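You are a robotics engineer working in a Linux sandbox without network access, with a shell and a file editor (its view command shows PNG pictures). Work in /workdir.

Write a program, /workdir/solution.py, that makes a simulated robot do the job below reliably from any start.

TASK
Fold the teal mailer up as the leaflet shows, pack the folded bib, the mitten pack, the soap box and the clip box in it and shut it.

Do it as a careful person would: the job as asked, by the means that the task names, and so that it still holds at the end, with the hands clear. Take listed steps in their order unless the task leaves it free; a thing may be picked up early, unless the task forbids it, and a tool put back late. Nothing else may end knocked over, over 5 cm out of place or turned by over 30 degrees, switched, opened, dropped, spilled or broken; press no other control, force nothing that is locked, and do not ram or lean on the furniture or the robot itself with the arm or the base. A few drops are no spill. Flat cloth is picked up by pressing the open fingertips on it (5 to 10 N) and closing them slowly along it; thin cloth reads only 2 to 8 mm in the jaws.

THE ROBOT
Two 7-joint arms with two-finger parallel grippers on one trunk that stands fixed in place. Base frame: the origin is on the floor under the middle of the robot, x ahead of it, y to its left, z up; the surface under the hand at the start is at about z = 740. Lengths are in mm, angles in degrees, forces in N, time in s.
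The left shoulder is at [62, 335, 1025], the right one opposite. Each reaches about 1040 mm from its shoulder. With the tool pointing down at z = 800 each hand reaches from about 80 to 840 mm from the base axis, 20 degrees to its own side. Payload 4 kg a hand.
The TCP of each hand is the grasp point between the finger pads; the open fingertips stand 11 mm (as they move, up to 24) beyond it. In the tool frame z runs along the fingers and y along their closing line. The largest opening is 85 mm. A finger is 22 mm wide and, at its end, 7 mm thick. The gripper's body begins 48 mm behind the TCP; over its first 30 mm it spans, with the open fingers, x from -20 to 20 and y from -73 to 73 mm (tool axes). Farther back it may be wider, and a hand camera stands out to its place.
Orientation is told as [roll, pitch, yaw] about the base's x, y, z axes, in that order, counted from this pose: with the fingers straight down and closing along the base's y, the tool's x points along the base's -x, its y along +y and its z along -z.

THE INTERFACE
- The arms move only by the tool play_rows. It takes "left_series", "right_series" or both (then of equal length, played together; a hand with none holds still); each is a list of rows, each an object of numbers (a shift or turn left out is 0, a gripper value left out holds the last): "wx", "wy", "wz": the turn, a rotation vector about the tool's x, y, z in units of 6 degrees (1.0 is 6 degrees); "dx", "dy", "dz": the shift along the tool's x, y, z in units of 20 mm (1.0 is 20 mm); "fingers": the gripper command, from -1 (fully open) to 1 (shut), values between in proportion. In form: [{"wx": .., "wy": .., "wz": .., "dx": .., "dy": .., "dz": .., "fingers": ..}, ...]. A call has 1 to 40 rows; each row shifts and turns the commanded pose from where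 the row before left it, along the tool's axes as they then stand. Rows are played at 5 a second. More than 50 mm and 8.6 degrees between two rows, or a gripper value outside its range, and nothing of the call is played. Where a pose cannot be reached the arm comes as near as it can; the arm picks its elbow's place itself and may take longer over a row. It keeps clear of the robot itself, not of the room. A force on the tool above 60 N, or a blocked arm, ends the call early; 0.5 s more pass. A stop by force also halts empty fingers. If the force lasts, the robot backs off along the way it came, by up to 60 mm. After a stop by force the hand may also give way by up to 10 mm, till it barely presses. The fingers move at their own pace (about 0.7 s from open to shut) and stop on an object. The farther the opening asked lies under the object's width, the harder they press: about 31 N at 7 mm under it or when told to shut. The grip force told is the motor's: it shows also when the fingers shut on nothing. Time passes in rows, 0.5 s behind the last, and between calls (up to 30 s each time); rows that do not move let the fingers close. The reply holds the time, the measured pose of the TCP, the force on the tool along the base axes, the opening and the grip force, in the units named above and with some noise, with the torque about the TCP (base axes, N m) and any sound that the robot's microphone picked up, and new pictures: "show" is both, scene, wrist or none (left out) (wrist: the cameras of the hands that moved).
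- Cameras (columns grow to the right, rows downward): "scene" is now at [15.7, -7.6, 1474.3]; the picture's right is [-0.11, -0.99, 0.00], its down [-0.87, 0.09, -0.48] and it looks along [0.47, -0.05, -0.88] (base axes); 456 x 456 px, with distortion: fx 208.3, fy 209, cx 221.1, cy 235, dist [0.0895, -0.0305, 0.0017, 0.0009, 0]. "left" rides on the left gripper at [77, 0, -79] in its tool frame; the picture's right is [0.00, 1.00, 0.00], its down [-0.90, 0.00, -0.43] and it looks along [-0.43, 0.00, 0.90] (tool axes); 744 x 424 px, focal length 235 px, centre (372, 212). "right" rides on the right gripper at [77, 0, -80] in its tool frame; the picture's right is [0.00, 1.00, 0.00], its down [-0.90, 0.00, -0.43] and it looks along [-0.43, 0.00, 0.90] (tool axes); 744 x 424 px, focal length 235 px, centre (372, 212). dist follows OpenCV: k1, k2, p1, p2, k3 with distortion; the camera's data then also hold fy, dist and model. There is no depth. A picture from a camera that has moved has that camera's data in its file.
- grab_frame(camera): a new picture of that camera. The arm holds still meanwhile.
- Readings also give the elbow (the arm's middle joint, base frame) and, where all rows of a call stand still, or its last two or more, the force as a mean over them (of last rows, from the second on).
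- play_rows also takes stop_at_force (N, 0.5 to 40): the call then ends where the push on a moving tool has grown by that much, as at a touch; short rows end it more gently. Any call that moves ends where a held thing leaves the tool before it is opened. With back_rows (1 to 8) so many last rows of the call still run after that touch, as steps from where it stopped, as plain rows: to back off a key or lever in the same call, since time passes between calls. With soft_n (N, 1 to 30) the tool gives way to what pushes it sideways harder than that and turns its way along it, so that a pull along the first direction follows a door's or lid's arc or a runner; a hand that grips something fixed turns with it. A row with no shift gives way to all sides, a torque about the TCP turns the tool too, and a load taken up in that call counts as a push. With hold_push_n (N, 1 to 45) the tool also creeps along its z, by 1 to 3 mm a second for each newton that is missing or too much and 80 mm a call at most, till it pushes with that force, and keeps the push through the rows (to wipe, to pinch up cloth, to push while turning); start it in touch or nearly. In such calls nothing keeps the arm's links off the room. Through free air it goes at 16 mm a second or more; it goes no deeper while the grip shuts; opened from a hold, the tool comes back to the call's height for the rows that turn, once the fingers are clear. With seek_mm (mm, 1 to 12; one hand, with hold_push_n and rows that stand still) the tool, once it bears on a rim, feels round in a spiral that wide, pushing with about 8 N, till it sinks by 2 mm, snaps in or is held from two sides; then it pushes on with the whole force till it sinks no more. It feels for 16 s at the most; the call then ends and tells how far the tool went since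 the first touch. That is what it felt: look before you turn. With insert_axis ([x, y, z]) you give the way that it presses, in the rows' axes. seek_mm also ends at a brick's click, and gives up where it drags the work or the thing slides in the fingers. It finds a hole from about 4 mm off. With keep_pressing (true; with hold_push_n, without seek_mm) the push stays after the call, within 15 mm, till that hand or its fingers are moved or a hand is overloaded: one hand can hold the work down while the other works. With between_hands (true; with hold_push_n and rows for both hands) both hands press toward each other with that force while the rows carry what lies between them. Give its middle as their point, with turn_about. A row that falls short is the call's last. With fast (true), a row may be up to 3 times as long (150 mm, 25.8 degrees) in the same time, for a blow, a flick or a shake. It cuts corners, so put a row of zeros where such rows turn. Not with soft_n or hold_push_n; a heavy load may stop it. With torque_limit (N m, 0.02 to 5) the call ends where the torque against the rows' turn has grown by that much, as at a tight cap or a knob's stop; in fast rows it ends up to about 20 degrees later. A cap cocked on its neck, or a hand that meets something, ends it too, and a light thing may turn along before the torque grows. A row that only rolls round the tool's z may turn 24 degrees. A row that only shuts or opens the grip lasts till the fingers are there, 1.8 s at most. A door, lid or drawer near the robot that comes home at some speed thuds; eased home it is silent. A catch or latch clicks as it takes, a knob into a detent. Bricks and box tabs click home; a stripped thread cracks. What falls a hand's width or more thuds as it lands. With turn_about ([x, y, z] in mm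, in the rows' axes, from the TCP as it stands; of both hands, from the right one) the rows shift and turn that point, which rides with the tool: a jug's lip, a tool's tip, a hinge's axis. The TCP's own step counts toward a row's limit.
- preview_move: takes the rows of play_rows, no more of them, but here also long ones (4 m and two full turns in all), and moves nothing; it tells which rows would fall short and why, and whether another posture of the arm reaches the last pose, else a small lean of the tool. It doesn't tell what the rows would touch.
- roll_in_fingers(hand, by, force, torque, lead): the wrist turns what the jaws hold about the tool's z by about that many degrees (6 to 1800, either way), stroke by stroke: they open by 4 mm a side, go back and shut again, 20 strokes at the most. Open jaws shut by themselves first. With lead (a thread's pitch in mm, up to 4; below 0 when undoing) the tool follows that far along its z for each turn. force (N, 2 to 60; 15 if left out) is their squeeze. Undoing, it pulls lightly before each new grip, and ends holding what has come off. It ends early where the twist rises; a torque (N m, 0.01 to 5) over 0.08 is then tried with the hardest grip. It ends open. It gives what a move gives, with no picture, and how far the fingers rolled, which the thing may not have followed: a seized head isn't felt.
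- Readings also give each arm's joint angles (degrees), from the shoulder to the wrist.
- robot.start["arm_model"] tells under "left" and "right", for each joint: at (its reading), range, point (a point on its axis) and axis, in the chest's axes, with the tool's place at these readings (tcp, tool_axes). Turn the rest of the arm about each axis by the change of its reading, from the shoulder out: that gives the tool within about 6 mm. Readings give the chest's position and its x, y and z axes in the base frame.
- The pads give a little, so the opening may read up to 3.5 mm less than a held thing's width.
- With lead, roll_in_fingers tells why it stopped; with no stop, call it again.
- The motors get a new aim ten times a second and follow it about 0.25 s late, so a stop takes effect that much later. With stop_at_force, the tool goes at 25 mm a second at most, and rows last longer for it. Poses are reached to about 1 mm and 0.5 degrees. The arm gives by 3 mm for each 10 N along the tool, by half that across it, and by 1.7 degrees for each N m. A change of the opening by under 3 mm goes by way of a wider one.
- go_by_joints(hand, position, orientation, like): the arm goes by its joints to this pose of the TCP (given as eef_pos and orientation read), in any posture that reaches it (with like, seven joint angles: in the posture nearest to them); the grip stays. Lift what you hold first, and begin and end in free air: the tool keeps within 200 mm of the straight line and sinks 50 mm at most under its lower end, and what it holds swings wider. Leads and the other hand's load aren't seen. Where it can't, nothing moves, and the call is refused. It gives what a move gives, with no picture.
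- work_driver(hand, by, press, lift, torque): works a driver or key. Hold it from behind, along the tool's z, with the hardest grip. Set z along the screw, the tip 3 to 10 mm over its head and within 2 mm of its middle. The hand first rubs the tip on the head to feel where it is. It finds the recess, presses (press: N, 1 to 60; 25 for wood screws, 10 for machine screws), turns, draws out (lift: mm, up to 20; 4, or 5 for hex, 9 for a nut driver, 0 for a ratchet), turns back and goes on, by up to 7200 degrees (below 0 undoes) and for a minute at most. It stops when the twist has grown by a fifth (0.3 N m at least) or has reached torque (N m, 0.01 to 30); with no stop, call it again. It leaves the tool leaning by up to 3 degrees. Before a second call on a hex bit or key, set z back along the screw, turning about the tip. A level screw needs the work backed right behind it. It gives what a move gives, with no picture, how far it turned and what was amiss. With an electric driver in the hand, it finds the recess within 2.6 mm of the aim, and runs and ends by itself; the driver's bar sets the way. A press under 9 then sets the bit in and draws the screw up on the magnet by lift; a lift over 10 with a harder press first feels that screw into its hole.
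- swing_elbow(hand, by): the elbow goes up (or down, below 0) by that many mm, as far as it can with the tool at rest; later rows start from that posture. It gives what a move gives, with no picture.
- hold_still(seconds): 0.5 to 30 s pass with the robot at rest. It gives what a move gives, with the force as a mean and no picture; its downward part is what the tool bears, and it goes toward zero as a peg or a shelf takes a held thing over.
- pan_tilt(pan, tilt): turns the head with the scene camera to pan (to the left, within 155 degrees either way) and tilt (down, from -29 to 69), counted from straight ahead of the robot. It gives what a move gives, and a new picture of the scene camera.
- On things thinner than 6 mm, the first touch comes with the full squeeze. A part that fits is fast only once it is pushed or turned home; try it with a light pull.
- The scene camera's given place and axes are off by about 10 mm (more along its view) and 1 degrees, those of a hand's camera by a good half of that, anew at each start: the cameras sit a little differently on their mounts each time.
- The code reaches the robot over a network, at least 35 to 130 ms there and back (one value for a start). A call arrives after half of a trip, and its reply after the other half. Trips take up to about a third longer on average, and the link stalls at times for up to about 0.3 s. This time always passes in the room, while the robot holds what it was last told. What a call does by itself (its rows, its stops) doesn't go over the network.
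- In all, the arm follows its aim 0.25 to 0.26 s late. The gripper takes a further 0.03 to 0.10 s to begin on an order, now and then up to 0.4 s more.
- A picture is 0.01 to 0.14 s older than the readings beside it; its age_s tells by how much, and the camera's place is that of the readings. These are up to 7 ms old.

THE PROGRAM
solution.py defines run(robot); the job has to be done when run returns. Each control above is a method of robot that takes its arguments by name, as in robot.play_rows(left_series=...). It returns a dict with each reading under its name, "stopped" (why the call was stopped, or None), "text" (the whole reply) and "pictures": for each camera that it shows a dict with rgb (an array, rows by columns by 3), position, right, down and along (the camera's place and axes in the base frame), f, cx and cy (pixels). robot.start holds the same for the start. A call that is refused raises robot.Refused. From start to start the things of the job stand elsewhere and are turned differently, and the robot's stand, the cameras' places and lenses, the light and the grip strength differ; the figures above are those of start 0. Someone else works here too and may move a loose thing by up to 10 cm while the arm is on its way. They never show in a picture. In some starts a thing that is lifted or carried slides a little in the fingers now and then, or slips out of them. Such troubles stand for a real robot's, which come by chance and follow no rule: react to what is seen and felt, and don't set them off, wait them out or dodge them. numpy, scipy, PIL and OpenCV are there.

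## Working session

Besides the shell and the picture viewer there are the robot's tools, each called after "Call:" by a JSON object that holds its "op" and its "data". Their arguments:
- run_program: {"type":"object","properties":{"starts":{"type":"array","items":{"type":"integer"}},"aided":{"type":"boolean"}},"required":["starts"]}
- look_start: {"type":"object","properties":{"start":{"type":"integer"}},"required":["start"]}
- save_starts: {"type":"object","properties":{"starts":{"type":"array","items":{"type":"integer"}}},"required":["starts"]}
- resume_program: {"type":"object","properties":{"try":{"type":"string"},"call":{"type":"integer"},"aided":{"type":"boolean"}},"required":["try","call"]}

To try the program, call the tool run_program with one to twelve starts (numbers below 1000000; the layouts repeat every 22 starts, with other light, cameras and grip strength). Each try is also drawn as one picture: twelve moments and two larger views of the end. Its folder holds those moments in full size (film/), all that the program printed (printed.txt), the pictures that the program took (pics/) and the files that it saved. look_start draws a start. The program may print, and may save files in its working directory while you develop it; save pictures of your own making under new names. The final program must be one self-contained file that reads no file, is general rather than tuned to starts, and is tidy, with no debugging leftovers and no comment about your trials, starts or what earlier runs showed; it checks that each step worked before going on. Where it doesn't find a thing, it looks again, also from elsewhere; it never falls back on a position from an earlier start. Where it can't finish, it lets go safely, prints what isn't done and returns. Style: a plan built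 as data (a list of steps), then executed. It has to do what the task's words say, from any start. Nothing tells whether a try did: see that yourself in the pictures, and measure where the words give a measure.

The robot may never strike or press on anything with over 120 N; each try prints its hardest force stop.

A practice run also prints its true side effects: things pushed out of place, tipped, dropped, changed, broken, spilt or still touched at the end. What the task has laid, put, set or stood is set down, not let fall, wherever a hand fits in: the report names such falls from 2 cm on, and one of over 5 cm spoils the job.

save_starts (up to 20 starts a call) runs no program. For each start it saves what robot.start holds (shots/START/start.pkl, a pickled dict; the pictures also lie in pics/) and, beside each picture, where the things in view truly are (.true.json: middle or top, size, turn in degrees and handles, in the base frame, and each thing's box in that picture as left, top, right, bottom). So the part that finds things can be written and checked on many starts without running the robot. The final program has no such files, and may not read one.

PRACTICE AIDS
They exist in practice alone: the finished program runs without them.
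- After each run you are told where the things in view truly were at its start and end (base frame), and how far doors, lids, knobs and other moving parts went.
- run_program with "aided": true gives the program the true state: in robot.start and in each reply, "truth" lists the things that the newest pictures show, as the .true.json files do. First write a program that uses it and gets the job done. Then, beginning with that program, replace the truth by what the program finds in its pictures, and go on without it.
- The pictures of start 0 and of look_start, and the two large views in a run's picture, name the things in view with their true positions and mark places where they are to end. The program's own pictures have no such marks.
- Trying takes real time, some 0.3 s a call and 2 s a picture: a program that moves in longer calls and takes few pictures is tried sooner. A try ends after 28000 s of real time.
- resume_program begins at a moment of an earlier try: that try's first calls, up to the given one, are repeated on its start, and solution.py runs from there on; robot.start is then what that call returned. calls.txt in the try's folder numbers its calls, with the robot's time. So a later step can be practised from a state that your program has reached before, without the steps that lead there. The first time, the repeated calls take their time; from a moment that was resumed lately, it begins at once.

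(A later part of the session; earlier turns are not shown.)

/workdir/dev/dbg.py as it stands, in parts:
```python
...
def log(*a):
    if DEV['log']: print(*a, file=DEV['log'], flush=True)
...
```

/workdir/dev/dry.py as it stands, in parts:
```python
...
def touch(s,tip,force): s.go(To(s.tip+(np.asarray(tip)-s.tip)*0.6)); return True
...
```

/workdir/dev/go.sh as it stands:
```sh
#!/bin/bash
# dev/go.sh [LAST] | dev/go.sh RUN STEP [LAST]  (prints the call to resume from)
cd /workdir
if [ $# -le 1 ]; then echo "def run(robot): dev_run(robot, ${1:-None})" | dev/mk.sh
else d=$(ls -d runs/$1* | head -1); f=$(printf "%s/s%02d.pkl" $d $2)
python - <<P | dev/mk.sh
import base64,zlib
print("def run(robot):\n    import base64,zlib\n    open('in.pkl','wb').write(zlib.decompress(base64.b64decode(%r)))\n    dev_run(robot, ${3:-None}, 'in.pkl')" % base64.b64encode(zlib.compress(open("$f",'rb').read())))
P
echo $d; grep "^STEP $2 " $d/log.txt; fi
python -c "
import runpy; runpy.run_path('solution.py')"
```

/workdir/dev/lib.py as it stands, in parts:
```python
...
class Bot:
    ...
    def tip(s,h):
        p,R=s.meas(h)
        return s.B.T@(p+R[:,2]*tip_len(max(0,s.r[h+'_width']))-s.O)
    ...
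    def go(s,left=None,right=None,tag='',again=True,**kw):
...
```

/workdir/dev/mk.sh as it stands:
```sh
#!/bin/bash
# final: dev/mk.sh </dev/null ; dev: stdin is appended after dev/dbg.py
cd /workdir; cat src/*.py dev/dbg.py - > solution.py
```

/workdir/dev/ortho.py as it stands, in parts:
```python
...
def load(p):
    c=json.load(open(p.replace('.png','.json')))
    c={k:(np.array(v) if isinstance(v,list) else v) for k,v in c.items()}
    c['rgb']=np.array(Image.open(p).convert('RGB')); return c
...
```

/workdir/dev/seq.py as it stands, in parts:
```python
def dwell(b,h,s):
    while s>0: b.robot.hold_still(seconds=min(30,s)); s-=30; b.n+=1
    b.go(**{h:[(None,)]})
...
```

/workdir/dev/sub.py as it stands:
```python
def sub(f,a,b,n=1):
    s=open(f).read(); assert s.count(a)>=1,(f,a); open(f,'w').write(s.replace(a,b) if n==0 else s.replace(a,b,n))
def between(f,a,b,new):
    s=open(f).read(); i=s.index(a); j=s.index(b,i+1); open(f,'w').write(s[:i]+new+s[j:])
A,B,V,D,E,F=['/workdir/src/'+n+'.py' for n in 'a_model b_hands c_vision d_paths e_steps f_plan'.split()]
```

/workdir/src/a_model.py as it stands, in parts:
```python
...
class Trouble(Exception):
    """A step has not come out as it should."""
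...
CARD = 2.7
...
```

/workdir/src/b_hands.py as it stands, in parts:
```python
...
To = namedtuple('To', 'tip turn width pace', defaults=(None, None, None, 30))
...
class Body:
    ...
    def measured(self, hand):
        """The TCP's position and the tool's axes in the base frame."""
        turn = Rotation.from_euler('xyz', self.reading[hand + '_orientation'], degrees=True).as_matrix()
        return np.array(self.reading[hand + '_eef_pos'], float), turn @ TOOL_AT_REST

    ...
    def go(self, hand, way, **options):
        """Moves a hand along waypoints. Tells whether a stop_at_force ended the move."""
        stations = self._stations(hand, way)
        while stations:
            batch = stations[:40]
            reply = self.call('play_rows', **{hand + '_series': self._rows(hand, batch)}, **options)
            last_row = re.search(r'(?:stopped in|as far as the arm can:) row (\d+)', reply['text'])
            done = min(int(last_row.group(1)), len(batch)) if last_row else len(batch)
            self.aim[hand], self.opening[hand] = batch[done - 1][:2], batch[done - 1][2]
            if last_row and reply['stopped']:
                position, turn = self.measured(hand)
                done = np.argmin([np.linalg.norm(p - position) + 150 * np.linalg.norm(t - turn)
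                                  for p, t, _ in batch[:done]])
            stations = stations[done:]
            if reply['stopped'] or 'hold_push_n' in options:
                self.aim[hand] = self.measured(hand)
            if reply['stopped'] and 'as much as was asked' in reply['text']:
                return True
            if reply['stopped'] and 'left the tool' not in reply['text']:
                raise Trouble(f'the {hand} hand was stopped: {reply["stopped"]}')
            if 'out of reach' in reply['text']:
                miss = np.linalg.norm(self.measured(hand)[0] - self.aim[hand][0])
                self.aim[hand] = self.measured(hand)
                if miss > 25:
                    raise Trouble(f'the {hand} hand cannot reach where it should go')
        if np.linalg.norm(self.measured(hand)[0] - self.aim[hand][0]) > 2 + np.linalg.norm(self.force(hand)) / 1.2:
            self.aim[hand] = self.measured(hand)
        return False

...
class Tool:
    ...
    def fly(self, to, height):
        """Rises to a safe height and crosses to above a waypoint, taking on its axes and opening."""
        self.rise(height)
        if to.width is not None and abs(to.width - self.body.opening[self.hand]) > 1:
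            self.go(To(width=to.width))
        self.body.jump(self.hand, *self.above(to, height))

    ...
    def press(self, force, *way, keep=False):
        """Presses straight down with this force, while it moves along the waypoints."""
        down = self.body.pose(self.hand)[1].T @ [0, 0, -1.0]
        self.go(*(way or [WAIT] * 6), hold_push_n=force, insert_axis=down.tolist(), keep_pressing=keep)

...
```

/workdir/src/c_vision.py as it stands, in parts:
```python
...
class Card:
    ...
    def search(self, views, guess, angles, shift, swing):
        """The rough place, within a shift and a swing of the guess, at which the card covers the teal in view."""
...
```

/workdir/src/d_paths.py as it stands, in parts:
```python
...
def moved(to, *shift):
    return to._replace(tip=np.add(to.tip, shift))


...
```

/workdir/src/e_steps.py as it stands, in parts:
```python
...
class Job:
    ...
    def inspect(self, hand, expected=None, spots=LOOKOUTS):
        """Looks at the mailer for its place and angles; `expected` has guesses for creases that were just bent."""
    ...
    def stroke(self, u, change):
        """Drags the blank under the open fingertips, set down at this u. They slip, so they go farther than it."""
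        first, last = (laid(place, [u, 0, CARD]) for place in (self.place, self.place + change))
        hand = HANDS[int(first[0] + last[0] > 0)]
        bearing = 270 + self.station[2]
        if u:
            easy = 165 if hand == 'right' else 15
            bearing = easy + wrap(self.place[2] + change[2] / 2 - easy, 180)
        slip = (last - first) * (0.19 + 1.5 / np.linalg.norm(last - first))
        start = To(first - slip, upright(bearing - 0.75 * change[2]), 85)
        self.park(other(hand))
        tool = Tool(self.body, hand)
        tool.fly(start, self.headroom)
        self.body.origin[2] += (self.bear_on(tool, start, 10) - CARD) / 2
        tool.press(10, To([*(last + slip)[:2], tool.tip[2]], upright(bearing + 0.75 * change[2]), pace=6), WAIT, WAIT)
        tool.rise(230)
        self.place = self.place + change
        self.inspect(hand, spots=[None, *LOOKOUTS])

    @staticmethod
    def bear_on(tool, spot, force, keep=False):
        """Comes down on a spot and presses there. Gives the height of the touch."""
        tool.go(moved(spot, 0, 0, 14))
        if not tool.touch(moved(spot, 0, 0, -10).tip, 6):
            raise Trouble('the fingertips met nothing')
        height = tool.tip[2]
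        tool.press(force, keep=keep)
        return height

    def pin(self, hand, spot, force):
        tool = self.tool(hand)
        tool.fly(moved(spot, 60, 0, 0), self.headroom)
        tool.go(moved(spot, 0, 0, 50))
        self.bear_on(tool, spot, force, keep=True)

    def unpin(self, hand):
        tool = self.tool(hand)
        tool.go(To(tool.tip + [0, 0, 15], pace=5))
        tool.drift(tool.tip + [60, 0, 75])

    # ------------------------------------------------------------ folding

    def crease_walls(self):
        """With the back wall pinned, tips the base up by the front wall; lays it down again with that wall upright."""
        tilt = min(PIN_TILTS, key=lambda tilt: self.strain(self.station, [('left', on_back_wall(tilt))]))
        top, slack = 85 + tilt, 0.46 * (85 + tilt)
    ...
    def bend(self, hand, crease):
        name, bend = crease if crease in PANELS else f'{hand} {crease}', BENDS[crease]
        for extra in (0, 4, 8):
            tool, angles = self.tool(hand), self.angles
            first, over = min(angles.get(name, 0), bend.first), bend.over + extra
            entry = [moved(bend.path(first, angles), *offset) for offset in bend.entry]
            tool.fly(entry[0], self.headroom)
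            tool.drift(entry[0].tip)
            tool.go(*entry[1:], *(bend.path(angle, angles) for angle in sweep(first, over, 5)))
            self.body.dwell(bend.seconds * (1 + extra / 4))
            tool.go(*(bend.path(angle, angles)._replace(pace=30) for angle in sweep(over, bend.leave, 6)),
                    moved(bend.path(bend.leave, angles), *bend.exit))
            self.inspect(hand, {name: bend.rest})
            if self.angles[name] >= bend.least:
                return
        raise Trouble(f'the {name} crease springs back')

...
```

View /workdir/pics/fe.png

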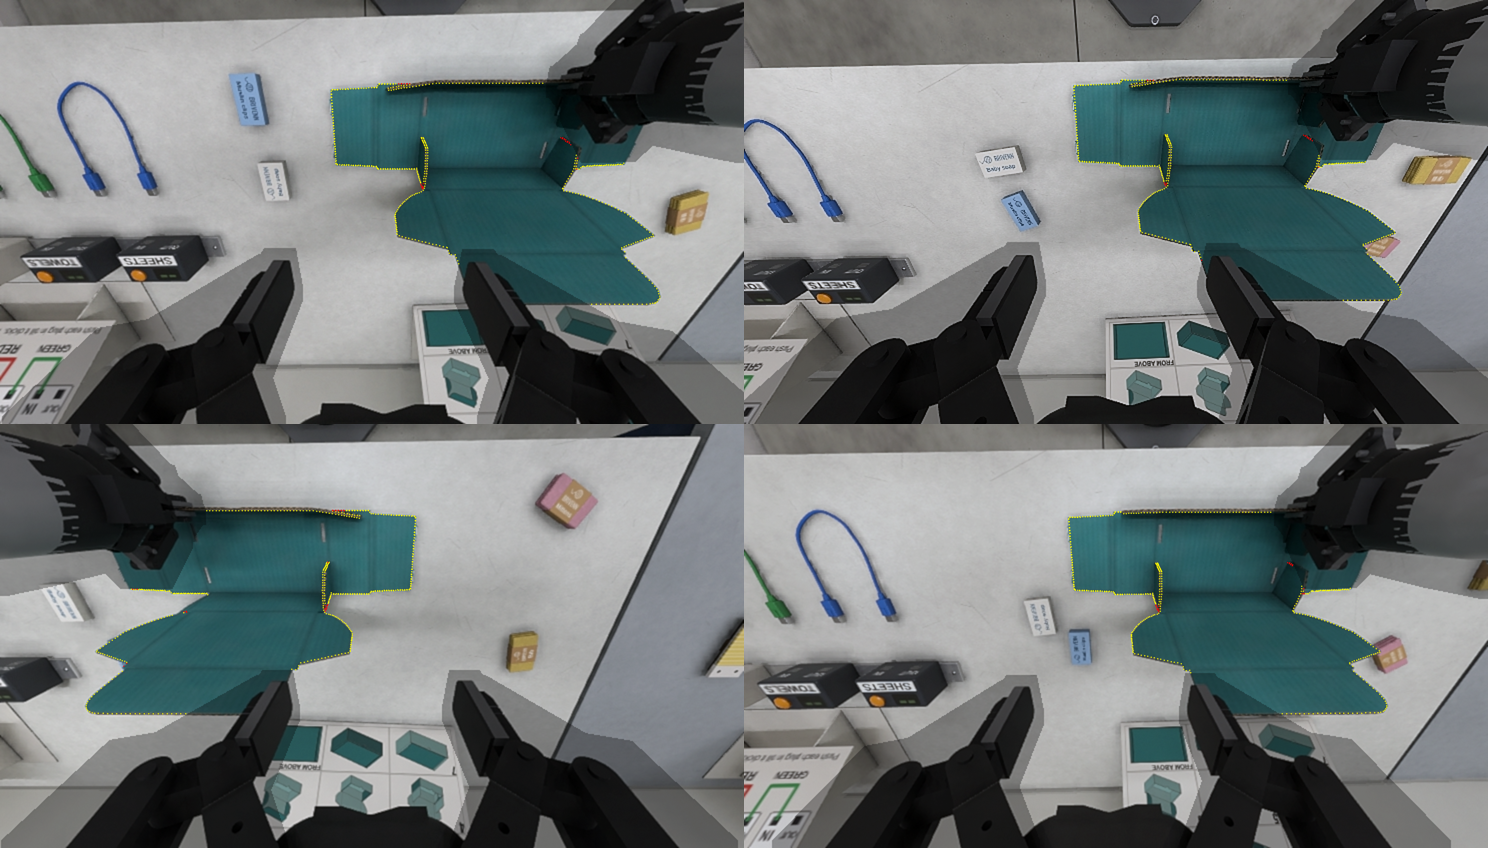

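```bash
cd /workdir; for s in 71 72 73 74 75 76 77 78 79 80 81; do for st in 7 10; do echo -n "$s:$st "; awk "/^STEP $st /{f=1;next} /^STEP/{f=0} f" runs/080_start$s/log.txt | sed -n 2,5p | grep -o "tip\[[^]]*\]" | tr '\n' ' '; echo; done; done; sed -n 186,190p runs/080_start72/calls.txt | cut -c1-300; grep -h -o "the commanded pose.*" runs/080*/log.txt | cut -c1-120 | sort | uniq -c
```

```text
71:7 tip[133.5 -90.1 281.9] tip[133.8 -89.9 130. ] tip[ 69.2 -29.2  39.3] tip[135.4 -23.5 130.2] 
71:10 tip[133.7 -89.5 275.9] tip[135.1 -91.  129.1] tip[ 70.2 -29.9  38.7] tip[135.7 -24.5 129.6] 
72:7 tip[133.8 -91.1 281.7] tip[134.  -90.6 130. ] tip[ 68.9 -28.1  40.1] tip[134.1 -22.8 130.6] 
72:10 tip[133.5 -91.  274.5] tip[130.9 -91.  130.2] tip[ 74.2 -31.2  37.9] tip[139.9 -23.1 129.3] 
73:7 tip[133.8 -90.4 281. ] tip[132.6 -90.  131.1] tip[ 69.6 -28.9  40.3] tip[134.6 -22.4 129.6] 
73:10 tip[133.8 -90.4 275.8] tip[134.7 -89.  129.6] tip[ 69.4 -30.3  39.4] tip[136.6 -24.6 128.6] 
74:7 tip[133.6 -90.2 285. ] tip[133.8 -90.7 129.7] tip[ 69.3 -28.7  39.2] tip[135.3 -23.1 129.9] 
74:10 tip[134.1 -89.3 280.1] tip[132.8 -90.4 128.9] tip[ 67.8 -29.5  39. ] tip[134.4 -24.8 129.5] 
75:7 tip[134.2 -91.  283.1] tip[135.5 -90.8 129.1] tip[ 69.9 -28.2  38.9] tip[134.7 -25.  129.5] 
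75:10 tip[133.4 -90.2 276.7] tip[133.9 -89.7 130.6] tip[ 69.2 -28.8  39.8] tip[137.3 -23.8 129.5] 
76:7 tip[133.7 -90.6 282.1] tip[134.4 -90.3 128.7] tip[ 69.3 -28.9  39.2] tip[135.1 -22.8 130.1] 
76:10 tip[133.7 -90.6 273.5] tip[133.9 -90.5 128.9] tip[ 68.7 -29.   39. ] tip[134.9 -23.3 131. ] 
77:7 tip[134.  -89.7 280.6] tip[132.1 -90.7 130.3] tip[ 68.1 -30.5  40.2] tip[133.9 -25.7 127.7] 
77:10 tip[133.6 -90.6 274.9] tip[133.1 -89.3 130.4] tip[ 71.6 -29.5  38.8] tip[135.3 -23.7 130.7] 
78:7 tip[133.6 -90.  284.6] tip[134.5 -91.4 128.4] tip[ 70.7 -31.6  38.1] tip[134.6 -24.4 129.8] 
78:10 tip[133.7 -91.  280.3] tip[133.6 -90.3 129.6] tip[ 69.3 -29.   39.8] tip[135.2 -23.5 129.4] 
79:7 tip[133.4 -90.9 283.4] tip[133.4 -89.3 128.5] tip[ 68.7 -29.5  39. ] tip[135.5 -23.6 128.7] 
79:10 tip[133.8 -90.  271.7] tip[133.1 -89.9 129.9] tip[ 68.6 -28.7  39.6] tip[135.9 -23.7 130.2] 
80:7 tip[133.7 -90.2 283.7] tip[133.3 -90.7 131. ] tip[ 68.  -29.7  40. ] tip[134.3 -23.5 130.5] 
80:10 tip[133.8 -91.8 280.4] tip[132.6 -91.5 129.5] tip[ 70.  -32.3  40.6] tip[134.7 -25.3 131. ] 
81:7 tip[133.7 -90.2 283.2] tip[132.2 -90.3 127.5] tip[ 69.5 -30.1  41.2] tip[136.3 -23.2 133.5] 
81:10 tip[133.9 -90.1 276.2] tip[135.9 -91.4 130.6] tip[ 67.6 -29.   38.6] tip[133.7 -22.8 131.5] 
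186 687.4 s go_by_joints
187 689.0 s play_rows
188 697.8 s play_rows
189 713.4 s hold_still
190 717.7 s play_rows
     24 the commanded pose is now the measured one
     11 the commanded pose now lies on the row's line, as f
     10 the commanded pose now lies on the row's line, as fa
     47 the commanded pose now lies on the row's line, as far along as the tool g
     82 the commanded pose now lies on the row's line, as far along as the tool go
      9 the commanded pose now lies on the row's line, as far along as the tool got
```

```bash
cd /workdir; for s in 71 72 73 74 75 76 77 78 79 80 81; do for st in 7 10; do echo -n "$s:$st "; awk "/^STEP $st /{f=1;next} /^STEP/{f=0} f" runs/080_start$s/log.txt | sed -n 4p | cut -c1-110; done; done; echo; grep -l -E "[LR]FE=-?[0-9]{1}( |$)|[LR]FE=[1-6][0-9] " runs/0[67]*/log.txt; ls runs/0[67]*/log.txt | wc -l; grep -n "entry" keep/v3.py | head; grep -n "'front ear': Bend" keep/*.py
```

```text
71:7 121 456s play l tip[ 69.2 -29.2  39.3] F[0.4 0.6 0.7] w0.0 j7 104 oF[ 0.3 -0.3  1.4] 
71:10 154 598s play r tip[ 70.2 -29.9  38.7] F[0.2 1.  0. ] w0.1 j7 97 oF[ 1.1 -1.5  0.3] 
72:7 155 548s play l tip[ 68.9 -28.1  40.1] F[0.3 0.3 0.6] w0.1 j7 101 oF[1.3 0.5 0.8] 
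72:10 188 698s play r tip[ 74.2 -31.2  37.9] F[ 3.9 -3.3  0.6] w0.0 j7 85 oF[4.  3.9 1.6] 
73:7 125 464s play l tip[ 69.6 -28.9  40.3] F[ 0.6  0.6 -0.6] w0.0 j7 98 oF[-0.4 -1.2  0.9] 
73:10 158 602s play r tip[ 69.4 -30.3  39.4] F[-0.4  1.2 -0.7] w0.1 j7 103 oF[ 0.7 -0.3  1.1] 
74:7 111 448s play l tip[ 69.3 -28.7  39.2] F[0.7 0.4 1.2] w0.0 j7 102 oF[ 0.9 -0.4  0.5] 
74:10 144 589s play r tip[ 67.8 -29.5  39. ] F[1.1 1.1 0.2] w0.2 j7 98 oF[ 1.  -0.2  0.6] 
75:7 136 504s play l tip[ 69.9 -28.2  38.9] F[0.6 0.5 0.2] w0.1 j7 100 oF[1.3 0.  0.4] 
75:10 169 642s play r tip[ 69.2 -28.8  39.8] F[ 0.4 -0.   1.5] w0.3 j7 102 oF[ 0.7 -0.6 -0.6] 
76:7 126 474s play l tip[ 69.3 -28.9  39.2] F[0.3 1.1 0. ] w0.0 j7 87 oF[0.6 0.3 1.1] 
76:10 159 613s play r tip[ 68.7 -29.   39. ] F[ 0.2  0.3 -0.5] w0.1 j7 101 oF[ 0.2 -0.6  0.2] 
77:7 182 589s play l tip[ 68.1 -30.5  40.2] F[ 0.8  1.7 -0.4] w0.0 j7 103 oF[ 0.  -0.9  0.2] 
77:10 215 738s play r tip[ 71.6 -29.5  38.8] F[ 3.4 -3.4 -0.9] w0.1 j7 98 oF[4.6 2.9 0.6] 
78:7 171 604s play l tip[ 70.7 -31.6  38.1] F[ 4.9 -4.1  0.2] w0.1 j7 101 oF[4.3 3.5 0.8] 
78:10 214 810s play r tip[ 69.3 -29.   39.8] F[0.2 0.2 0.6] w0.0 j7 100 oF[ 1.3 -0.3  0.5] 
79:7 135 495s play l tip[ 68.7 -29.5  39. ] F[ 0.4  1.  -0.3] w0.0 j7 101 oF[ 0.9 -0.9  0. ] 
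79:10 168 633s play r tip[ 68.6 -28.7  39.6] F[ 0.1  0.6 -0.1] w0.0 j7 102 oF[ 0.6 -0.3  0.2] 
80:7 124 479s play l tip[ 68.  -29.7  40. ] F[1.2 0.7 0.2] w0.0 j7 101 oF[ 1.7 -1.4  0.5] 
80:10 157 624s play r tip[ 70.  -32.3  40.6] F[ 2.6 -3.2 -0.2] w0.1 j7 100 oF[3.3 1.7 0.2] 
81:7 117 455s play l tip[ 69.5 -30.1  41.2] F[-0.9  0.1 -0.3] w0.1 j7 102 oF[ 1.7 -0.2  0.9] 
81:10 150 595s play r tip[ 67.6 -29.   38.6] F[ 1.1  0.8 -0.5] w0.1 j7 104 oF[ 0.7 -0.1  0.1] 

35
538:            entry = entries.max(1)
539:            nearer = (entry < np.where(rate > 0, cross, np.inf).min(1)) & (entry > 0) & (entry < depth)
540:            depth[nearer], teal[nearer] = entry[nearer], ~self.brown[name][entries[nearer].argmax(1)]
899:# How a crease is bent past its mark, so that it springs back to it. The hand comes in by the `entry` offsets, follows
901:Bend = namedtuple('Bend', 'path first entry over seconds leave exit rest least')
1251:            entry = [moved(bend.path(first, angles), *offset) for offset in bend.entry]
1252:            tool.fly(entry[0], self.headroom)
1253:            tool.go(*entry, *(bend.path(angle, angles) for angle in sweep(first, over, 5)))
1358:        for entry in [TO_STRAIGHT_SIDE] + [TO_SPRUNG_SIDE] * 3:
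1362:            tool.fly(entry[0], self.headroom)
keep/v1.py:864:    'front ear': Bend(push_front_ear, -24, [(0, 0, 90)], 152, 15, 75, (10, 0, 90), 89, 82),
keep/v2.py:864:    'front ear': Bend(push_front_ear, -24, [(0, 0, 90)], 152, 15, 75, (10, 0, 90), 89, 82),
keep/v3.py:905:    'front ear': Bend(push_front_ear, -24, [(0, 0, 90)], 152, 15, 75, (10, 0, 90), 89, 82),
keep/v4.py:905:    'front ear': Bend(push_front_ear, -24, [(0, 0, 90)], 152, 15, 75, (10, 0, 90), 89, 82),
```

```bash
cd /workdir; python - <<'P'
import glob,re,pickle
for d in sorted(glob.glob('runs/080*')+glob.glob('runs/071*')+glob.glob('runs/067*')):
    t=open(d+'/log.txt').read(); out=[]
    for blk in t.split('STEP ')[1:]:
        for key,h in (('left front ear','right'),('right front ear','left'),('left wing','right'),('right wing','left')):
            if key in blk.split('\n')[0]:
                m=re.search(r'(\d+) FIT',blk)
                if not m: continue
                try: r=pickle.load(open(f'{d}/v{int(m.group(1)):03d}.pkl','rb'))['reading']
                except Exception: continue
                k=''.join(w[0] for w in key.split()).upper()
                out.append(f"{k} {'/'.join(re.findall(r' %s=(-?[0-9]+)'%k,blk)):6} g{r[h+'_gripper_force']:.0f} w{r[h+'_width']}")
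    print(d[5:],' | '.join(out))
P
```

```text
067_start23 LFE 94     g17 w2.8 | RFE 93     g18 w2.7 | LW 94     g18 w2.8 | RW 94     g17 w2.8
067_start24 LFE 93     g16 w3.0 | RFE 93     g16 w3.0 | LW 93     g16 w2.9 | RW 94     g16 w2.7
067_start26 LFE 93     g24 w2.6 | RFE 93     g24 w2.8 | LW 90     g8 w2.9 | RW 93     g24 w2.8
067_start27 LFE 93     g26 w3.0 | RFE 92     g26 w2.9 | LW 93     g27 w2.8 | RW 94     g26 w2.5
067_start28 LFE 91     g8 w2.9 | RFE 91     g27 w2.7 | LW 94     g27 w2.8 | RW 94     g27 w2.9
067_start29 LFE 93     g36 w2.9 | RFE 92     g36 w2.9 | LW 94     g35 w2.9 | RW 92     g36 w2.6
067_start32 LFE 92     g33 w3.1 | RFE 94     g32 w2.9 | LW 96     g33 w2.9 | RW 94     g33 w2.9
067_start33 LFE 92     g41 w2.8 | RFE 92     g40 w2.9 | LW 97     g40 w2.7 | RW 93     g40 w2.5
067_start35 LFE 94     g9 w2.9 | RFE 92     g8 w2.3 | LW 94     g10 w2.9 | RW 91     g31 w2.8
067_start37 
067_start40 LFE 94     g31 w2.8 | RFE 92     g31 w2.9 | LW 96     g31 w2.8 | RW 95     g31 w2.7
067_start43 LFE 93     g27 w2.8 | RFE 93     g27 w2.8 | LW 93     g28 w2.9 | RW 93     g27 w2.8
071_start25 LFE 93     g40 w2.9
071_start66 LFE 94     g24 w2.7 | RFE 93     g24 w2.6 | LW 96     g24 w2.7 | RW 90     g8 w2.9
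071_start67 LFE 93     g16 w2.5 | RFE 94     g15 w2.9 | LW 93     g16 w2.8 | RW 92     g16 w2.5
071_start68 LFE 92     g22 w2.6 | RFE 94     g21 w2.7 | LW 95     g21 w3.0 | RW 93     g21 w2.9
071_start69 LFE 93     g26 w2.6
071_start70 LFE 91     g32 w2.9 | RFE 94     g32 w2.5 | LW 95     g32 w2.8 | RW 92     g33 w2.9
080_start71 LFE 93     g40 w2.3 | RFE 93     g39 w2.8 | LW 96     g39 w2.6 | RW 92     g39 w2.5
080_start72 LFE 92     g19 w2.4 | RFE 7/96   g14 w2.7 | LW 91     g6 w3.2 | RW 86/90  g4 w3.3
080_start73 LFE 93     g19 w2.7 | RFE 93     g18 w2.9 | LW 94     g18 w2.7 | RW 94     g19 w2.7
080_start74 LFE 94     g18 w2.7 | RFE 93     g18 w2.5 | LW 95     g18 w3.0 | RW 94     g18 w2.7
080_start75 LFE 92     g12 w2.6 | RFE 92     g34 w2.7 | LW 95     g35 w2.7 | RW 93     g34 w3.0
080_start76 LFE 94     g28 w2.7 | RFE 93     g28 w2.5 | LW 95     g28 w2.6 | RW 94     g28 w2.8
080_start77 LFE 94     g24 w2.7 | RFE 8/95   g18 w2.9 | LW 90     g8 w2.9 | RW 94     g24 w2.7
080_start78 LFE 8/97   g20 w2.9 | RFE 92     g10 w3.0 | LW 93     g8 w3.3 | RW 91     g7 w2.8
080_start79 LFE 92     g28 w2.7 | RFE 92     g28 w2.9 | LW 95     g28 w2.8 | RW 93     g9 w2.9
080_start80 LFE 94     g16 w3.1 | RFE 1/95   g13 w2.9 | LW 91     g4 w3.1 | RW 83/90  g3 w3.5
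080_start81 LFE 92     g24 w3.2 | RFE 93     g24 w2.7 | LW 96     g24 w3.0 | RW 93     g24 w2.9
080_start91 
```

```bash
cd /workdir; python - <<'P'
exec(open('dev/sub.py').read())
sub(B,""" / 1.2:
            self.aim[hand] = self.measured(hand)
""",""" / 1.2:
            self.dwell(0.5)
            self.aim[hand] = self.measured(hand)
""")
sub(E,"        for extra in (0, 4, 8):\n","        for extra in (0, 4, 8, 8):\n")
sub(E,"""        self.body.origin[2] += (self.bear_on(tool, start, 10) - CARD) / 2
        tool.press(10, To(""","""        if not self.come_down(tool, start):
            raise Trouble('the fingertips meet neither the blank nor the table')
        self.body.origin[2] += (tool.tip[2] - CARD) / 2
        tool.press(10)
        tool.press(10, To(""")
between(E,"    @staticmethod\n    def bear_on","    def unpin",'''    @staticmethod
    def come_down(tool, spot):
        """Comes down on a spot; tells whether the fingertips have met anything there."""
        tool.go(moved(spot, 0, 0, 14))
        return tool.touch(moved(spot, 0, 0, -10).tip, 6)

    def pin(self, hand, spot, force):
        """Leaves a hand pressing down on a spot of the mailer."""
        for _ in range(3):
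            tool = self.tool(hand)
            tool.fly(moved(spot, 60, 0, 0), self.headroom)
            tool.go(moved(spot, 0, 0, 50))
            if self.come_down(tool, spot):
                tool.press(force, keep=True)
                return
            self.inspect(hand)
        raise Trouble('the fingertips do not meet the mailer')

''')
P
grep -n bear_on src/*; awk 'length>120' src/*.py; python dev/dry.py 3 2>&1 | tail -3; cat src/*.py > keep/v5.py; dev/go.sh; rm -f runs/0[0-6]*/v*.pkl
```

```text
28 slide the mailer to where the lid is in easy reach [280. 511.  -0.]
29 let go of the front wall [220. 571.  -0.]
30 shut the lid [220. 571.  -0.]
```

Call:
{"op": "run_program", "data": {"starts": [113,135,82,83,84,85,86,87,88,89,90,92], "aided": false}}

```text
start 113: the program ran to its end; ended at 1166 s after 352 calls; force stops 0; side effects: none; picture: runs/081_start113/film.png
truly, at the start (base frame, mm): teal mailer middle [507.0, -370.0, 741.0], turned -140.0 degrees; folded bib middle [701.0, -105.0, 748.0], turned -30.0 degrees; teal mailer inside top [510.0, -373.0, 743.0], turned -140.0 degrees; mitten pack middle [888.0, -422.0, 748.0], turned 55.0 degrees; soap box middle [205.0, -693.0, 749.0], turned 28.0 degrees; clip box middle [278.0, -568.0, 748.0], turned 51.0 degrees; teal mailer right inner wall middle [350.0, -500.0, 741.0], turned to 0.0 degrees (shut 90.0, open 0.0); teal mailer right back ear middle [467.0, -521.0, 741.0], turned to 0.0 degrees (shut 90.0, open 0.0); teal mailer right wall top middle [376.0, -478.0, 741.0], turned to 0.0 degrees (shut 90.0, open 0.0); teal mailer right outer wall middle [403.0, -456.0, 741.0], turned to -0.0 degrees (shut 90.0, open 0.0); teal mailer right lid wing middle [535.0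, -585.0, 741.0], turned to 0.0 degrees (shut 90.0, open 0.0); teal mailer right front ear middle [352.0, -381.0, 741.0], turned to -0.0 degrees (shut 90.0, open 0.0); teal mailer left front ear middle [547.0, -219.0, 741.0], turned to -0.0 degrees (shut 90.0, open 0.0); teal mailer back wall middle [566.0, -441.0, 741.0], turned to -0.0 degrees (shut 90.0, open 0.0); teal mailer lid middle [624.0, -511.0, 741.0], turned to -0.0 degrees (shut 90.0, open 0.0); teal mailer front wall middle [449.0, -299.0, 741.0], turned to 0.0 degrees (shut 90.0, open 0.0)
truly, at the end (base frame, mm): teal mailer middle [512.0, -284.0, 741.0], turned -90.0 degrees; folded bib middle [526.0, -225.0, 751.0], turned -7.0 degrees; teal mailer inside top [516.0, -284.0, 743.0], turned -90.0 degrees; mitten pack middle [888.0, -422.0, 748.0], turned 55.0 degrees; soap box middle [205.0, -693.0, 749.0], turned 28.0 degrees; clip box middle [278.0, -568.0, 748.0], turned 51.0 degrees; teal mailer left lid wing middle [575.0, -169.0, 864.0], turned to 0.2 degrees (shut 90.0, open 0.0); teal mailer right lid wing middle [574.0, -400.0, 864.0], turned to 0.1 degrees (shut 90.0, open 0.0); teal mailer lid middle [575.0, -284.0, 863.0], turned to 0.1 degrees (shut 90.0, open 0.0); teal mailer back wall middle [573.0, -284.0, 773.0], turned to 89.0 degrees (shut 90.0, open 0.0); teal mailer tuck flap middle [576.0, -284.0, 950.0], turned to 0.6 degrees (shut 90.0, open 0.0); teal mailer left wall top middle [513.0, -184.0, 805.0], turned to 89.2 degrees (shut 90.0, open 0.0); teal mailer right wall top middle [512.0, -384.0, 804.0], turned to 90.7 degrees (shut 90.0, open 0.0); teal mailer left outer wall middle [513.0, -181.0, 773.0], turned to 89.6 degrees (shut 90.0, open 0.0); teal mailer right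 inner wall middle [512.0, -380.0, 773.0], turned to 88.6 degrees (shut 90.0, open 0.0); teal mailer right outer wall middle [512.0, -388.0, 773.0], turned to 89.6 degrees (shut 90.0, open 0.0)
truly, parts that move: teal mailer right inner wall turns from 90 (shut) to 0 (open) degrees: 0 at the start, 0 to 109.9 on the way, 88.6 at the end; teal mailer right back ear turns from 90 (shut) to 0 (open) degrees: 0 at the start, -48.8 to 153.2 on the way, 89.5 at the end; teal mailer right wall top turns from 90 (shut) to 0 (open) degrees: 0 at the start, -0.1 to 99.3 on the way, 90.7 at the end; teal mailer right outer wall turns from 90 (shut) to 0 (open) degrees: -0 at the start, -0 to 90.3 on the way, 89.6 at the end; teal mailer right lid wing turns from 90 (shut) to 0 (open) degrees: 0 at the start, 0 to 0.3 on the way, 0.1 at the end; teal mailer right front ear turns from 90 (shut) to 0 (open) degrees: -0 at the start, -0 to 150.9 on the way, 89.5 at the end; teal mailer left front ear turns from 90 (shut) to 0 (open) degrees: -0 at the start, -0 to 148.4 on the way, 89.5 at the end; teal mailer back wall turns from 90 (shut) to 0 (open) degrees: -0 at the start, -0 to 153.1 on the way, 89 at the end
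19 pack the mitten pack TROUBLE the mitten pack is out of reach, or there is no room to set it aside

start 135: the program ran to its end; ended at 2007 s after 566 calls; force stops 0; side effects: none; picture: runs/081_start135/film.png
truly, at the start (base frame, mm): teal mailer middle [507.0, -370.0, 741.0], turned -140.0 degrees; folded bib middle [701.0, -105.0, 748.0], turned -30.0 degrees; teal mailer inside top [510.0, -373.0, 743.0], turned -140.0 degrees; mitten pack middle [888.0, -422.0, 748.0], turned 55.0 degrees; clip box middle [278.0, -568.0, 748.0], turned 51.0 degrees; teal mailer right lid wing middle [535.0, -585.0, 741.0], turned to 0.0 degrees (shut 90.0, open 0.0); teal mailer right back ear middle [467.0, -521.0, 741.0], turned to 0.0 degrees (shut 90.0, open 0.0); teal mailer lid middle [624.0, -511.0, 741.0], turned to -0.0 degrees (shut 90.0, open 0.0); teal mailer back wall middle [566.0, -441.0, 741.0], turned to -0.0 degrees (shut 90.0, open 0.0); teal mailer right outer wall middle [403.0, -456.0, 741.0], turned to -0.0 degrees (shut 90.0, open 0.0); teal mailer right wall top middle [376.0, -478.0, 741.0], turned to 0.0 degrees (shut 90.0, open 0.0); teal mailer right inner wall middle [350.0, -500.0, 741.0], turned to 0.0 degrees (shut 90.0, open 0.0); teal mailer tuck flap middle [679.0, -577.0, 741.0], turned to -0.0 degrees (shut 90.0, open 0.0); teal mailer right front ear middle [352.0, -381.0, 741.0], turned to -0.0 degrees (shut 90.0, open 0.0); teal mailer left front ear middle [547.0, -219.0, 741.0], turned to -0.0 degrees (shut 90.0, open 0.0); teal mailer left lid wing middle [713.0, -438.0, 741.0], turned to 0.0 degrees (shut 90.0, open 0.0)
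truly, at the end (base frame, mm): teal mailer middle [572.0, -226.0, 741.0], turned -89.0 degrees; folded bib middle [584.0, -166.0, 751.0], turned -5.0 degrees; teal mailer inside top [576.0, -225.0, 743.0], turned -89.0 degrees; mitten pack middle [579.0, -285.0, 751.0], turned -175.0 degrees; soap box middle [603.0, -224.0, 752.0], turned 90.0 degrees; clip box middle [554.0, -224.0, 751.0], turned 92.0 degrees; teal mailer right wall top middle [574.0, -326.0, 805.0], turned to 89.1 degrees (shut 90.0, open 0.0); teal mailer left wall top middle [570.0, -125.0, 805.0], turned to 89.5 degrees (shut 90.0, open 0.0); teal mailer right outer wall middle [574.0, -329.0, 773.0], turned to 89.6 degrees (shut 90.0, open 0.0); teal mailer left outer wall middle [570.0, -122.0, 773.0], turned to 89.6 degrees (shut 90.0, open 0.0); teal mailer right lid wing middle [574.0, -317.0, 779.0], turned to 91.5 degrees (shut 90.0, open 0.0); teal mailer right front ear middle [537.0, -326.0, 774.0], turned to 89.5 degrees (shut 90.0, open 0.0); teal mailer left lid wing middle [571.0, -133.0, 779.0], turned to 89.0 degrees (shut 90.0, open 0.0); teal mailer right inner wall middle [573.0, -322.0, 774.0], turned to 90.2 degrees (shut 90.0, open 0.0); teal mailer lid middle [572.0, -226.0, 802.0], turned to 91.0 degrees (shut 90.0, open 0.0); teal mailer back wall middle [632.0, -225.0, 773.0], turned to 91.2 degrees (shut 90.0, open 0.0)
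truly, parts that move: teal mailer right lid wing turns from 90 (shut) to 0 (open) degrees: 0 at the start, 0 to 153.4 on the way, 91.5 at the end; teal mailer right back ear turns from 90 (shut) to 0 (open) degrees: 0 at the start, -38.4 to 147.3 on the way, 89.5 at the end; teal mailer lid turns from 90 (shut) to 0 (open) degrees: -0 at the start, -4.3 to 91 on the way, 91 at the end; teal mailer back wall turns from 90 (shut) to 0 (open) degrees: -0 at the start, -0 to 150.4 on the way, 91.2 at the end; teal mailer right outer wall turns from 90 (shut) to 0 (open) degrees: -0 at the start, -0 to 90.2 on the way, 89.6 at the end; teal mailer right wall top turns from 90 (shut) to 0 (open) degrees: 0 at the start, -0.1 to 99.2 on the way, 89.1 at the end; teal mailer right inner wall turns from 90 (shut) to 0 (open) degrees: 0 at the start, -0.1 to 109.1 on the way, 90.2 at the end; teal mailer tuck flap turns from 90 (shut) to 0 (open) degrees: -0 at the start, -0 to 111.4 on the way, 88.5 at the end
done 2167s

start 82: the program ran to its end; ended at 1483 s after 496 calls; force stops 0; side effects: none; picture: runs/081_start82/film.png
truly, at the start (base frame, mm): teal mailer middle [532.0, -49.0, 741.0], turned -89.0 degrees; folded bib middle [453.0, 278.0, 748.0], turned 110.0 degrees; teal mailer inside top [536.0, -49.0, 743.0], turned -89.0 degrees; mitten pack middle [686.0, 250.0, 748.0], turned 176.0 degrees; soap box middle [661.0, -301.0, 749.0], turned -147.0 degrees; clip box middle [618.0, -448.0, 748.0], turned -106.0 degrees; teal mailer left inner wall middle [530.0, 155.0, 741.0], turned to 0.0 degrees (shut 90.0, open 0.0); teal mailer left wall top middle [530.0, 121.0, 741.0], turned to 0.0 degrees (shut 90.0, open 0.0); teal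 mailer left outer wall middle [531.0, 86.0, 741.0], turned to -0.0 degrees (shut 90.0, open 0.0); teal mailer left front ear middle [440.0, 77.0, 741.0], turned to -0.0 degrees (shut 90.0, open 0.0); teal mailer left back ear middle [621.0, 79.0, 741.0], turned to 0.0 degrees (shut 90.0, open 0.0); teal mailer right inner wall middle [534.0, -253.0, 741.0], turned to 0.0 degrees (shut 90.0, open 0.0); teal mailer right wall top middle [534.0, -219.0, 741.0], turned to 0.0 degrees (shut 90.0, open 0.0); teal mailer right front ear middle [443.0, -177.0, 741.0], turned to -0.0 degrees (shut 90.0, open 0.0); teal mailer left lid wing middle [714.0, 68.0, 741.0], turned to 0.0 degrees (shut 90.0, open 0.0); teal mailer right outer wall middle [534.0, -184.0, 741.0], turned to -0.0 degrees (shut 90.0, open 0.0)
truly, at the end (base frame, mm): teal mailer middle [514.0, -3.0, 741.0], turned -89.0 degrees; folded bib middle [522.0, 55.0, 751.0], turned -4.0 degrees; teal mailer inside top [518.0, -3.0, 743.0], turned -89.0 degrees; mitten pack middle [523.0, -62.0, 751.0], turned -173.0 degrees; soap box middle [542.0, -3.0, 752.0], turned -88.0 degrees; clip box middle [495.0, -4.0, 751.0], turned 91.0 degrees; teal mailer left wall top middle [512.0, 97.0, 804.0], turned to 90.6 degrees (shut 90.0, open 0.0); teal mailer right wall top middle [516.0, -104.0, 805.0], turned to 89.7 degrees (shut 90.0, open 0.0); teal mailer left outer wall middle [512.0, 100.0, 773.0], turned to 89.6 degrees (shut 90.0, open 0.0); teal mailer right outer wall middle [516.0, -107.0, 773.0], turned to 89.6 degrees (shut 90.0, open 0.0); teal mailer right lid wing middle [516.0, -94.0, 779.0], turned to 92.3 degrees (shut 90.0, open 0.0); teal mailer left lid wing middle [513.0, 87.0, 779.0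], turned to 95.1 degrees (shut 90.0, open 0.0); teal mailer left inner wall middle [513.0, 93.0, 773.0], turned to 88.7 degrees (shut 90.0, open 0.0); teal mailer right front ear middle [480.0, -104.0, 773.0], turned to 89.5 degrees (shut 90.0, open 0.0); teal mailer right inner wall middle [516.0, -100.0, 774.0], turned to 89.6 degrees (shut 90.0, open 0.0); teal mailer lid middle [514.0, -3.0, 802.0], turned to 90.9 degrees (shut 90.0, open 0.0)
truly, parts that move: teal mailer left inner wall turns from 90 (shut) to 0 (open) degrees: 0 at the start, 0 to 109.9 on the way, 88.7 at the end; teal mailer left wall top turns from 90 (shut) to 0 (open) degrees: 0 at the start, -0.5 to 99.4 on the way, 90.6 at the end; teal mailer left outer wall turns from 90 (shut) to 0 (open) degrees: -0 at the start, -0.1 to 90.3 on the way, 89.6 at the end; teal mailer left front ear turns from 90 (shut) to 0 (open) degrees: -0 at the start, -0 to 153.7 on the way, 89.8 at the end; teal mailer left back ear turns from 90 (shut) to 0 (open) degrees: 0 at the start, -41.2 to 144.6 on the way, 89.5 at the end; teal mailer right inner wall turns from 90 (shut) to 0 (open) degrees: 0 at the start, 0 to 109.5 on the way, 89.6 at the end; teal mailer right wall top turns from 90 (shut) to 0 (open) degrees: 0 at the start, 0 to 99.3 on the way, 89.7 at the end; teal mailer right front ear turns from 90 (shut) to 0 (open) degrees: -0 at the start, -0 to 153.2 on the way, 89.5 at the end
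done 1719s

start 83: the program ran to its end; ended at 1761 s after 591 calls; force stops 0; side effects: none; picture: runs/081_start83/film.png
truly, at the start (base frame, mm): teal mailer middle [583.0, -118.0, 741.0], turned -103.0 degrees; folded bib middle [803.0, 52.0, 748.0], turned -162.0 degrees; teal mailer inside top [587.0, -119.0, 743.0], turned -103.0 degrees; mitten pack middle [517.0, 226.0, 748.0], turned 28.0 degrees; soap box middle [670.0, -379.0, 749.0], turned 116.0 degrees; clip box middle [599.0, -516.0, 748.0], turned 79.0 degrees; teal mailer right inner wall middle [535.0, -317.0, 741.0], turned to 0.0 degrees (shut 90.0, open 0.0); teal mailer right wall top middle [543.0, -284.0, 741.0], turned to 0.0 degrees (shut 90.0, open 0.0); teal mailer right outer wall middle [551.0, -250.0, 741.0], turned to -0.0 degrees (shut 90.0, open 0.0); teal mailer right front ear middle [465.0, -221.0, 741.0], turned to -0.0 degrees (shut 90.0, open 0.0); teal mailer right back ear middle [642.0, -263.0, 741.0], turned to 0.0 degrees (shut 90.0, open 0.0); teal mailer right lid wing middle [734.0, -273.0, 741.0], turned to 0.0 degrees (shut 90.0, open 0.0); teal mailer front wall middle [494.0, -97.0, 741.0], turned to 0.0 degrees (shut 90.0, open 0.0); teal mailer left front ear middle [524.0, 26.0, 741.0], turned to -0.0 degrees (shut 90.0, open 0.0); teal mailer back wall middle [672.0, -140.0, 741.0], turned to -0.0 degrees (shut 90.0, open 0.0); teal mailer left wall top middle [622.0, 47.0, 741.0], turned to 0.0 degrees (shut 90.0, open 0.0)
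truly, at the end (base frame, mm): teal mailer middle [520.0, -7.0, 741.0], turned -92.0 degrees; folded bib middle [533.0, 53.0, 751.0], turned 179.0 degrees; teal mailer inside top [524.0, -7.0, 743.0], turned -92.0 degrees; mitten pack middle [523.0, -69.0, 751.0], turned -177.0 degrees; soap box middle [544.0, -5.0, 752.0], turned 87.0 degrees; clip box middle [502.0, -5.0, 751.0], turned -92.0 degrees; teal mailer left wall top middle [523.0, 94.0, 804.0], turned to 90.9 degrees (shut 90.0, open 0.0); teal mailer right wall top middle [517.0, -107.0, 804.0], turned to 90.7 degrees (shut 90.0, open 0.0); teal mailer left outer wall middle [523.0, 97.0, 773.0], turned to 89.6 degrees (shut 90.0, open 0.0); teal mailer right outer wall middle [517.0, -110.0, 773.0], turned to 89.6 degrees (shut 90.0, open 0.0); teal mailer left lid wing middle [523.0, 84.0, 779.0], turned to 94.2 degrees (shut 90.0, open 0.0); teal mailer left inner wall middle [523.0, 90.0, 773.0], turned to 88.5 degrees (shut 90.0, open 0.0); teal mailer right lid wing middle [517.0, -98.0, 779.0], turned to 91.8 degrees (shut 90.0, open 0.0); teal mailer right front ear middle [482.0, -106.0, 773.0], turned to 89.5 degrees (shut 90.0, open 0.0); teal mailer right inner wall middle [517.0, -103.0, 773.0], turned to 88.7 degrees (shut 90.0, open 0.0); teal mailer lid middle [520.0, -7.0, 802.0], turned to 91.0 degrees (shut 90.0, open 0.0)
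truly, parts that move: teal mailer right inner wall turns from 90 (shut) to 0 (open) degrees: 0 at the start, 0 to 110.3 on the way, 88.7 at the end; teal mailer right wall top turns from 90 (shut) to 0 (open) degrees: 0 at the start, -0.1 to 99.2 on the way, 90.7 at the end; teal mailer right outer wall turns from 90 (shut) to 0 (open) degrees: -0 at the start, -0 to 90.4 on the way, 89.6 at the end; teal mailer right front ear turns from 90 (shut) to 0 (open) degrees: -0 at the start, -0 to 157.2 on the way, 89.5 at the end; teal mailer right back ear turns from 90 (shut) to 0 (open) degrees: 0 at the start, -50.2 to 148.9 on the way, 89.5 at the end; teal mailer right lid wing turns from 90 (shut) to 0 (open) degrees: 0 at the start, 0 to 153.8 on the way, 91.8 at the end; teal mailer front wall turns from 90 (shut) to 0 (open) degrees: 0 at the start, 0 to 89.8 on the way, 86.6 at the end; teal mailer left front ear turns from 90 (shut) to 0 (open) degrees: -0 at the start, -0 to 155.9 on the way, 89.7 at the end
done 1957s

start 84: the program ran to its end; ended at 1571 s after 554 calls; force stops 0; side effects: none; picture: runs/081_start84/film.png
truly, at the start (base frame, mm): teal mailer middle [477.0, -50.0, 741.0], turned -118.0 degrees; folded bib middle [430.0, 190.0, 748.0], turned 92.0 degrees; teal mailer inside top [480.0, -52.0, 743.0], turned -118.0 degrees; mitten pack middle [694.0, 98.0, 748.0], turned 110.0 degrees; soap box middle [574.0, -369.0, 749.0], turned 158.0 degrees; clip box middle [443.0, -357.0, 748.0], turned -127.0 degrees; teal mailer left front ear middle [455.0, 104.0, 741.0], turned to -0.0 degrees (shut 90.0, open 0.0); teal mailer left outer wall middle [539.0, 69.0, 741.0], turned to -0.0 degrees (shut 90.0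, open 0.0); teal mailer front wall middle [395.0, -8.0, 741.0], turned to 0.0 degrees (shut 90.0, open 0.0); teal mailer left wall top middle [556.0, 100.0, 741.0], turned to 0.0 degrees (shut 90.0, open 0.0); teal mailer left inner wall middle [572.0, 130.0, 741.0], turned to 0.0 degrees (shut 90.0, open 0.0); teal mailer right back ear middle [498.0, -205.0, 741.0], turned to 0.0 degrees (shut 90.0, open 0.0); teal mailer left back ear middle [616.0, 20.0, 741.0], turned to 0.0 degrees (shut 90.0, open 0.0); teal mailer right wall top middle [398.0, -201.0, 741.0], turned to 0.0 degrees (shut 90.0, open 0.0); teal mailer right inner wall middle [382.0, -231.0, 741.0], turned to 0.0 degrees (shut 90.0, open 0.0); teal mailer right lid wing middle [585.0, -238.0, 741.0], turned to 0.0 degrees (shut 90.0, open 0.0)
truly, at the end (base frame, mm): teal mailer middle [514.0, -2.0, 741.0], turned -90.0 degrees; folded bib middle [524.0, 56.0, 751.0], turned -6.0 degrees; teal mailer inside top [518.0, -2.0, 743.0], turned -90.0 degrees; mitten pack middle [526.0, -63.0, 751.0], turned 5.0 degrees; soap box middle [543.0, -3.0, 752.0], turned -90.0 degrees; clip box middle [496.0, -2.0, 751.0], turned -89.0 degrees; teal mailer left wall top middle [515.0, 98.0, 804.0], turned to 90.7 degrees (shut 90.0, open 0.0); teal mailer right wall top middle [514.0, -103.0, 804.0], turned to 91.5 degrees (shut 90.0, open 0.0); teal mailer left outer wall middle [515.0, 101.0, 773.0], turned to 89.6 degrees (shut 90.0, open 0.0); teal mailer right outer wall middle [514.0, -106.0, 773.0], turned to 89.6 degrees (shut 90.0, open 0.0); teal mailer right lid wing middle [515.0, -93.0, 779.0], turned to 92.6 degrees (shut 90.0, open 0.0); teal mailer left lid wing middle [515.0, 87.0,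 779.0], turned to 95.5 degrees (shut 90.0, open 0.0); teal mailer left inner wall middle [515.0, 94.0, 773.0], turned to 88.6 degrees (shut 90.0, open 0.0); teal mailer right front ear middle [479.0, -102.0, 773.0], turned to 89.5 degrees (shut 90.0, open 0.0); teal mailer right inner wall middle [514.0, -99.0, 773.0], turned to 87.9 degrees (shut 90.0, open 0.0); teal mailer right back ear middle [547.0, -103.0, 771.0], turned to 89.5 degrees (shut 90.0, open 0.0)
truly, parts that move: teal mailer left front ear turns from 90 (shut) to 0 (open) degrees: -0 at the start, -0 to 153.9 on the way, 89.7 at the end; teal mailer left outer wall turns from 90 (shut) to 0 (open) degrees: -0 at the start, -1 to 90.4 on the way, 89.6 at the end; teal mailer front wall turns from 90 (shut) to 0 (open) degrees: 0 at the start, 0 to 91.1 on the way, 87.3 at the end; teal mailer left wall top turns from 90 (shut) to 0 (open) degrees: 0 at the start, -0.5 to 99.4 on the way, 90.7 at the end; teal mailer left inner wall turns from 90 (shut) to 0 (open) degrees: 0 at the start, 0 to 108.7 on the way, 88.6 at the end; teal mailer right back ear turns from 90 (shut) to 0 (open) degrees: 0 at the start, -50.7 to 152.9 on the way, 89.5 at the end; teal mailer left back ear turns from 90 (shut) to 0 (open) degrees: 0 at the start, -50.7 to 146.6 on the way, 89.5 at the end; teal mailer right wall top turns from 90 (shut) to 0 (open) degrees: 0 at the start, -0.1 to 99.2 on the way, 91.5 at the end
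done 1746s

start 85: the program ran to its end; ended at 636 s after 183 calls; force stops 1, the hardest at 60 N; side effects: gift mailer front is still touched; picture: runs/081_start85/film.png
truly, at the start (base frame, mm): teal mailer middle [575.0, 17.0, 741.0], turned -117.0 degrees; folded bib middle [603.0, 438.0, 748.0], turned 95.0 degrees; teal mailer inside top [578.0, 15.0, 743.0], turned -117.0 degrees; mitten pack middle [714.0, 301.0, 748.0], turned 83.0 degrees; soap box middle [506.0, -314.0, 749.0], turned -2.0 degrees; clip box middle [581.0, -236.0, 748.0], turned -106.0 degrees; teal mailer right inner wall middle [482.0, -166.0, 741.0], turned to 0.0 degrees (shut 90.0, open 0.0); teal mailer right wall top middle [498.0, -135.0, 741.0], turned to 0.0 degrees (shut 90.0, open 0.0); teal mailer right outer wall middle [514.0, -104.0, 741.0], turned to -0.0 degrees (shut 90.0, open 0.0); teal mailer right back ear middle [598.0, -138.0, 741.0], turned to 0.0 degrees (shut 90.0, open 0.0); teal mailer right front ear middle [436.0, -56.0, 741.0], turned to -0.0 degrees (shut 90.0, open 0.0); teal mailer right lid wing middle [686.0, -169.0, 741.0], turned to 0.0 degrees (shut 90.0, open 0.0); teal mailer left front ear middle [551.0, 171.0, 741.0], turned to -0.0 degrees (shut 90.0, open 0.0); teal mailer back wall middle [657.0, -25.0, 741.0], turned to -0.0 degrees (shut 90.0, open 0.0); teal mailer front wall middle [493.0, 58.0, 741.0], turned to 0.0 degrees (shut 90.0, open 0.0); teal mailer lid middle [738.0, -66.0, 741.0], turned to -0.0 degrees (shut 90.0, open 0.0)
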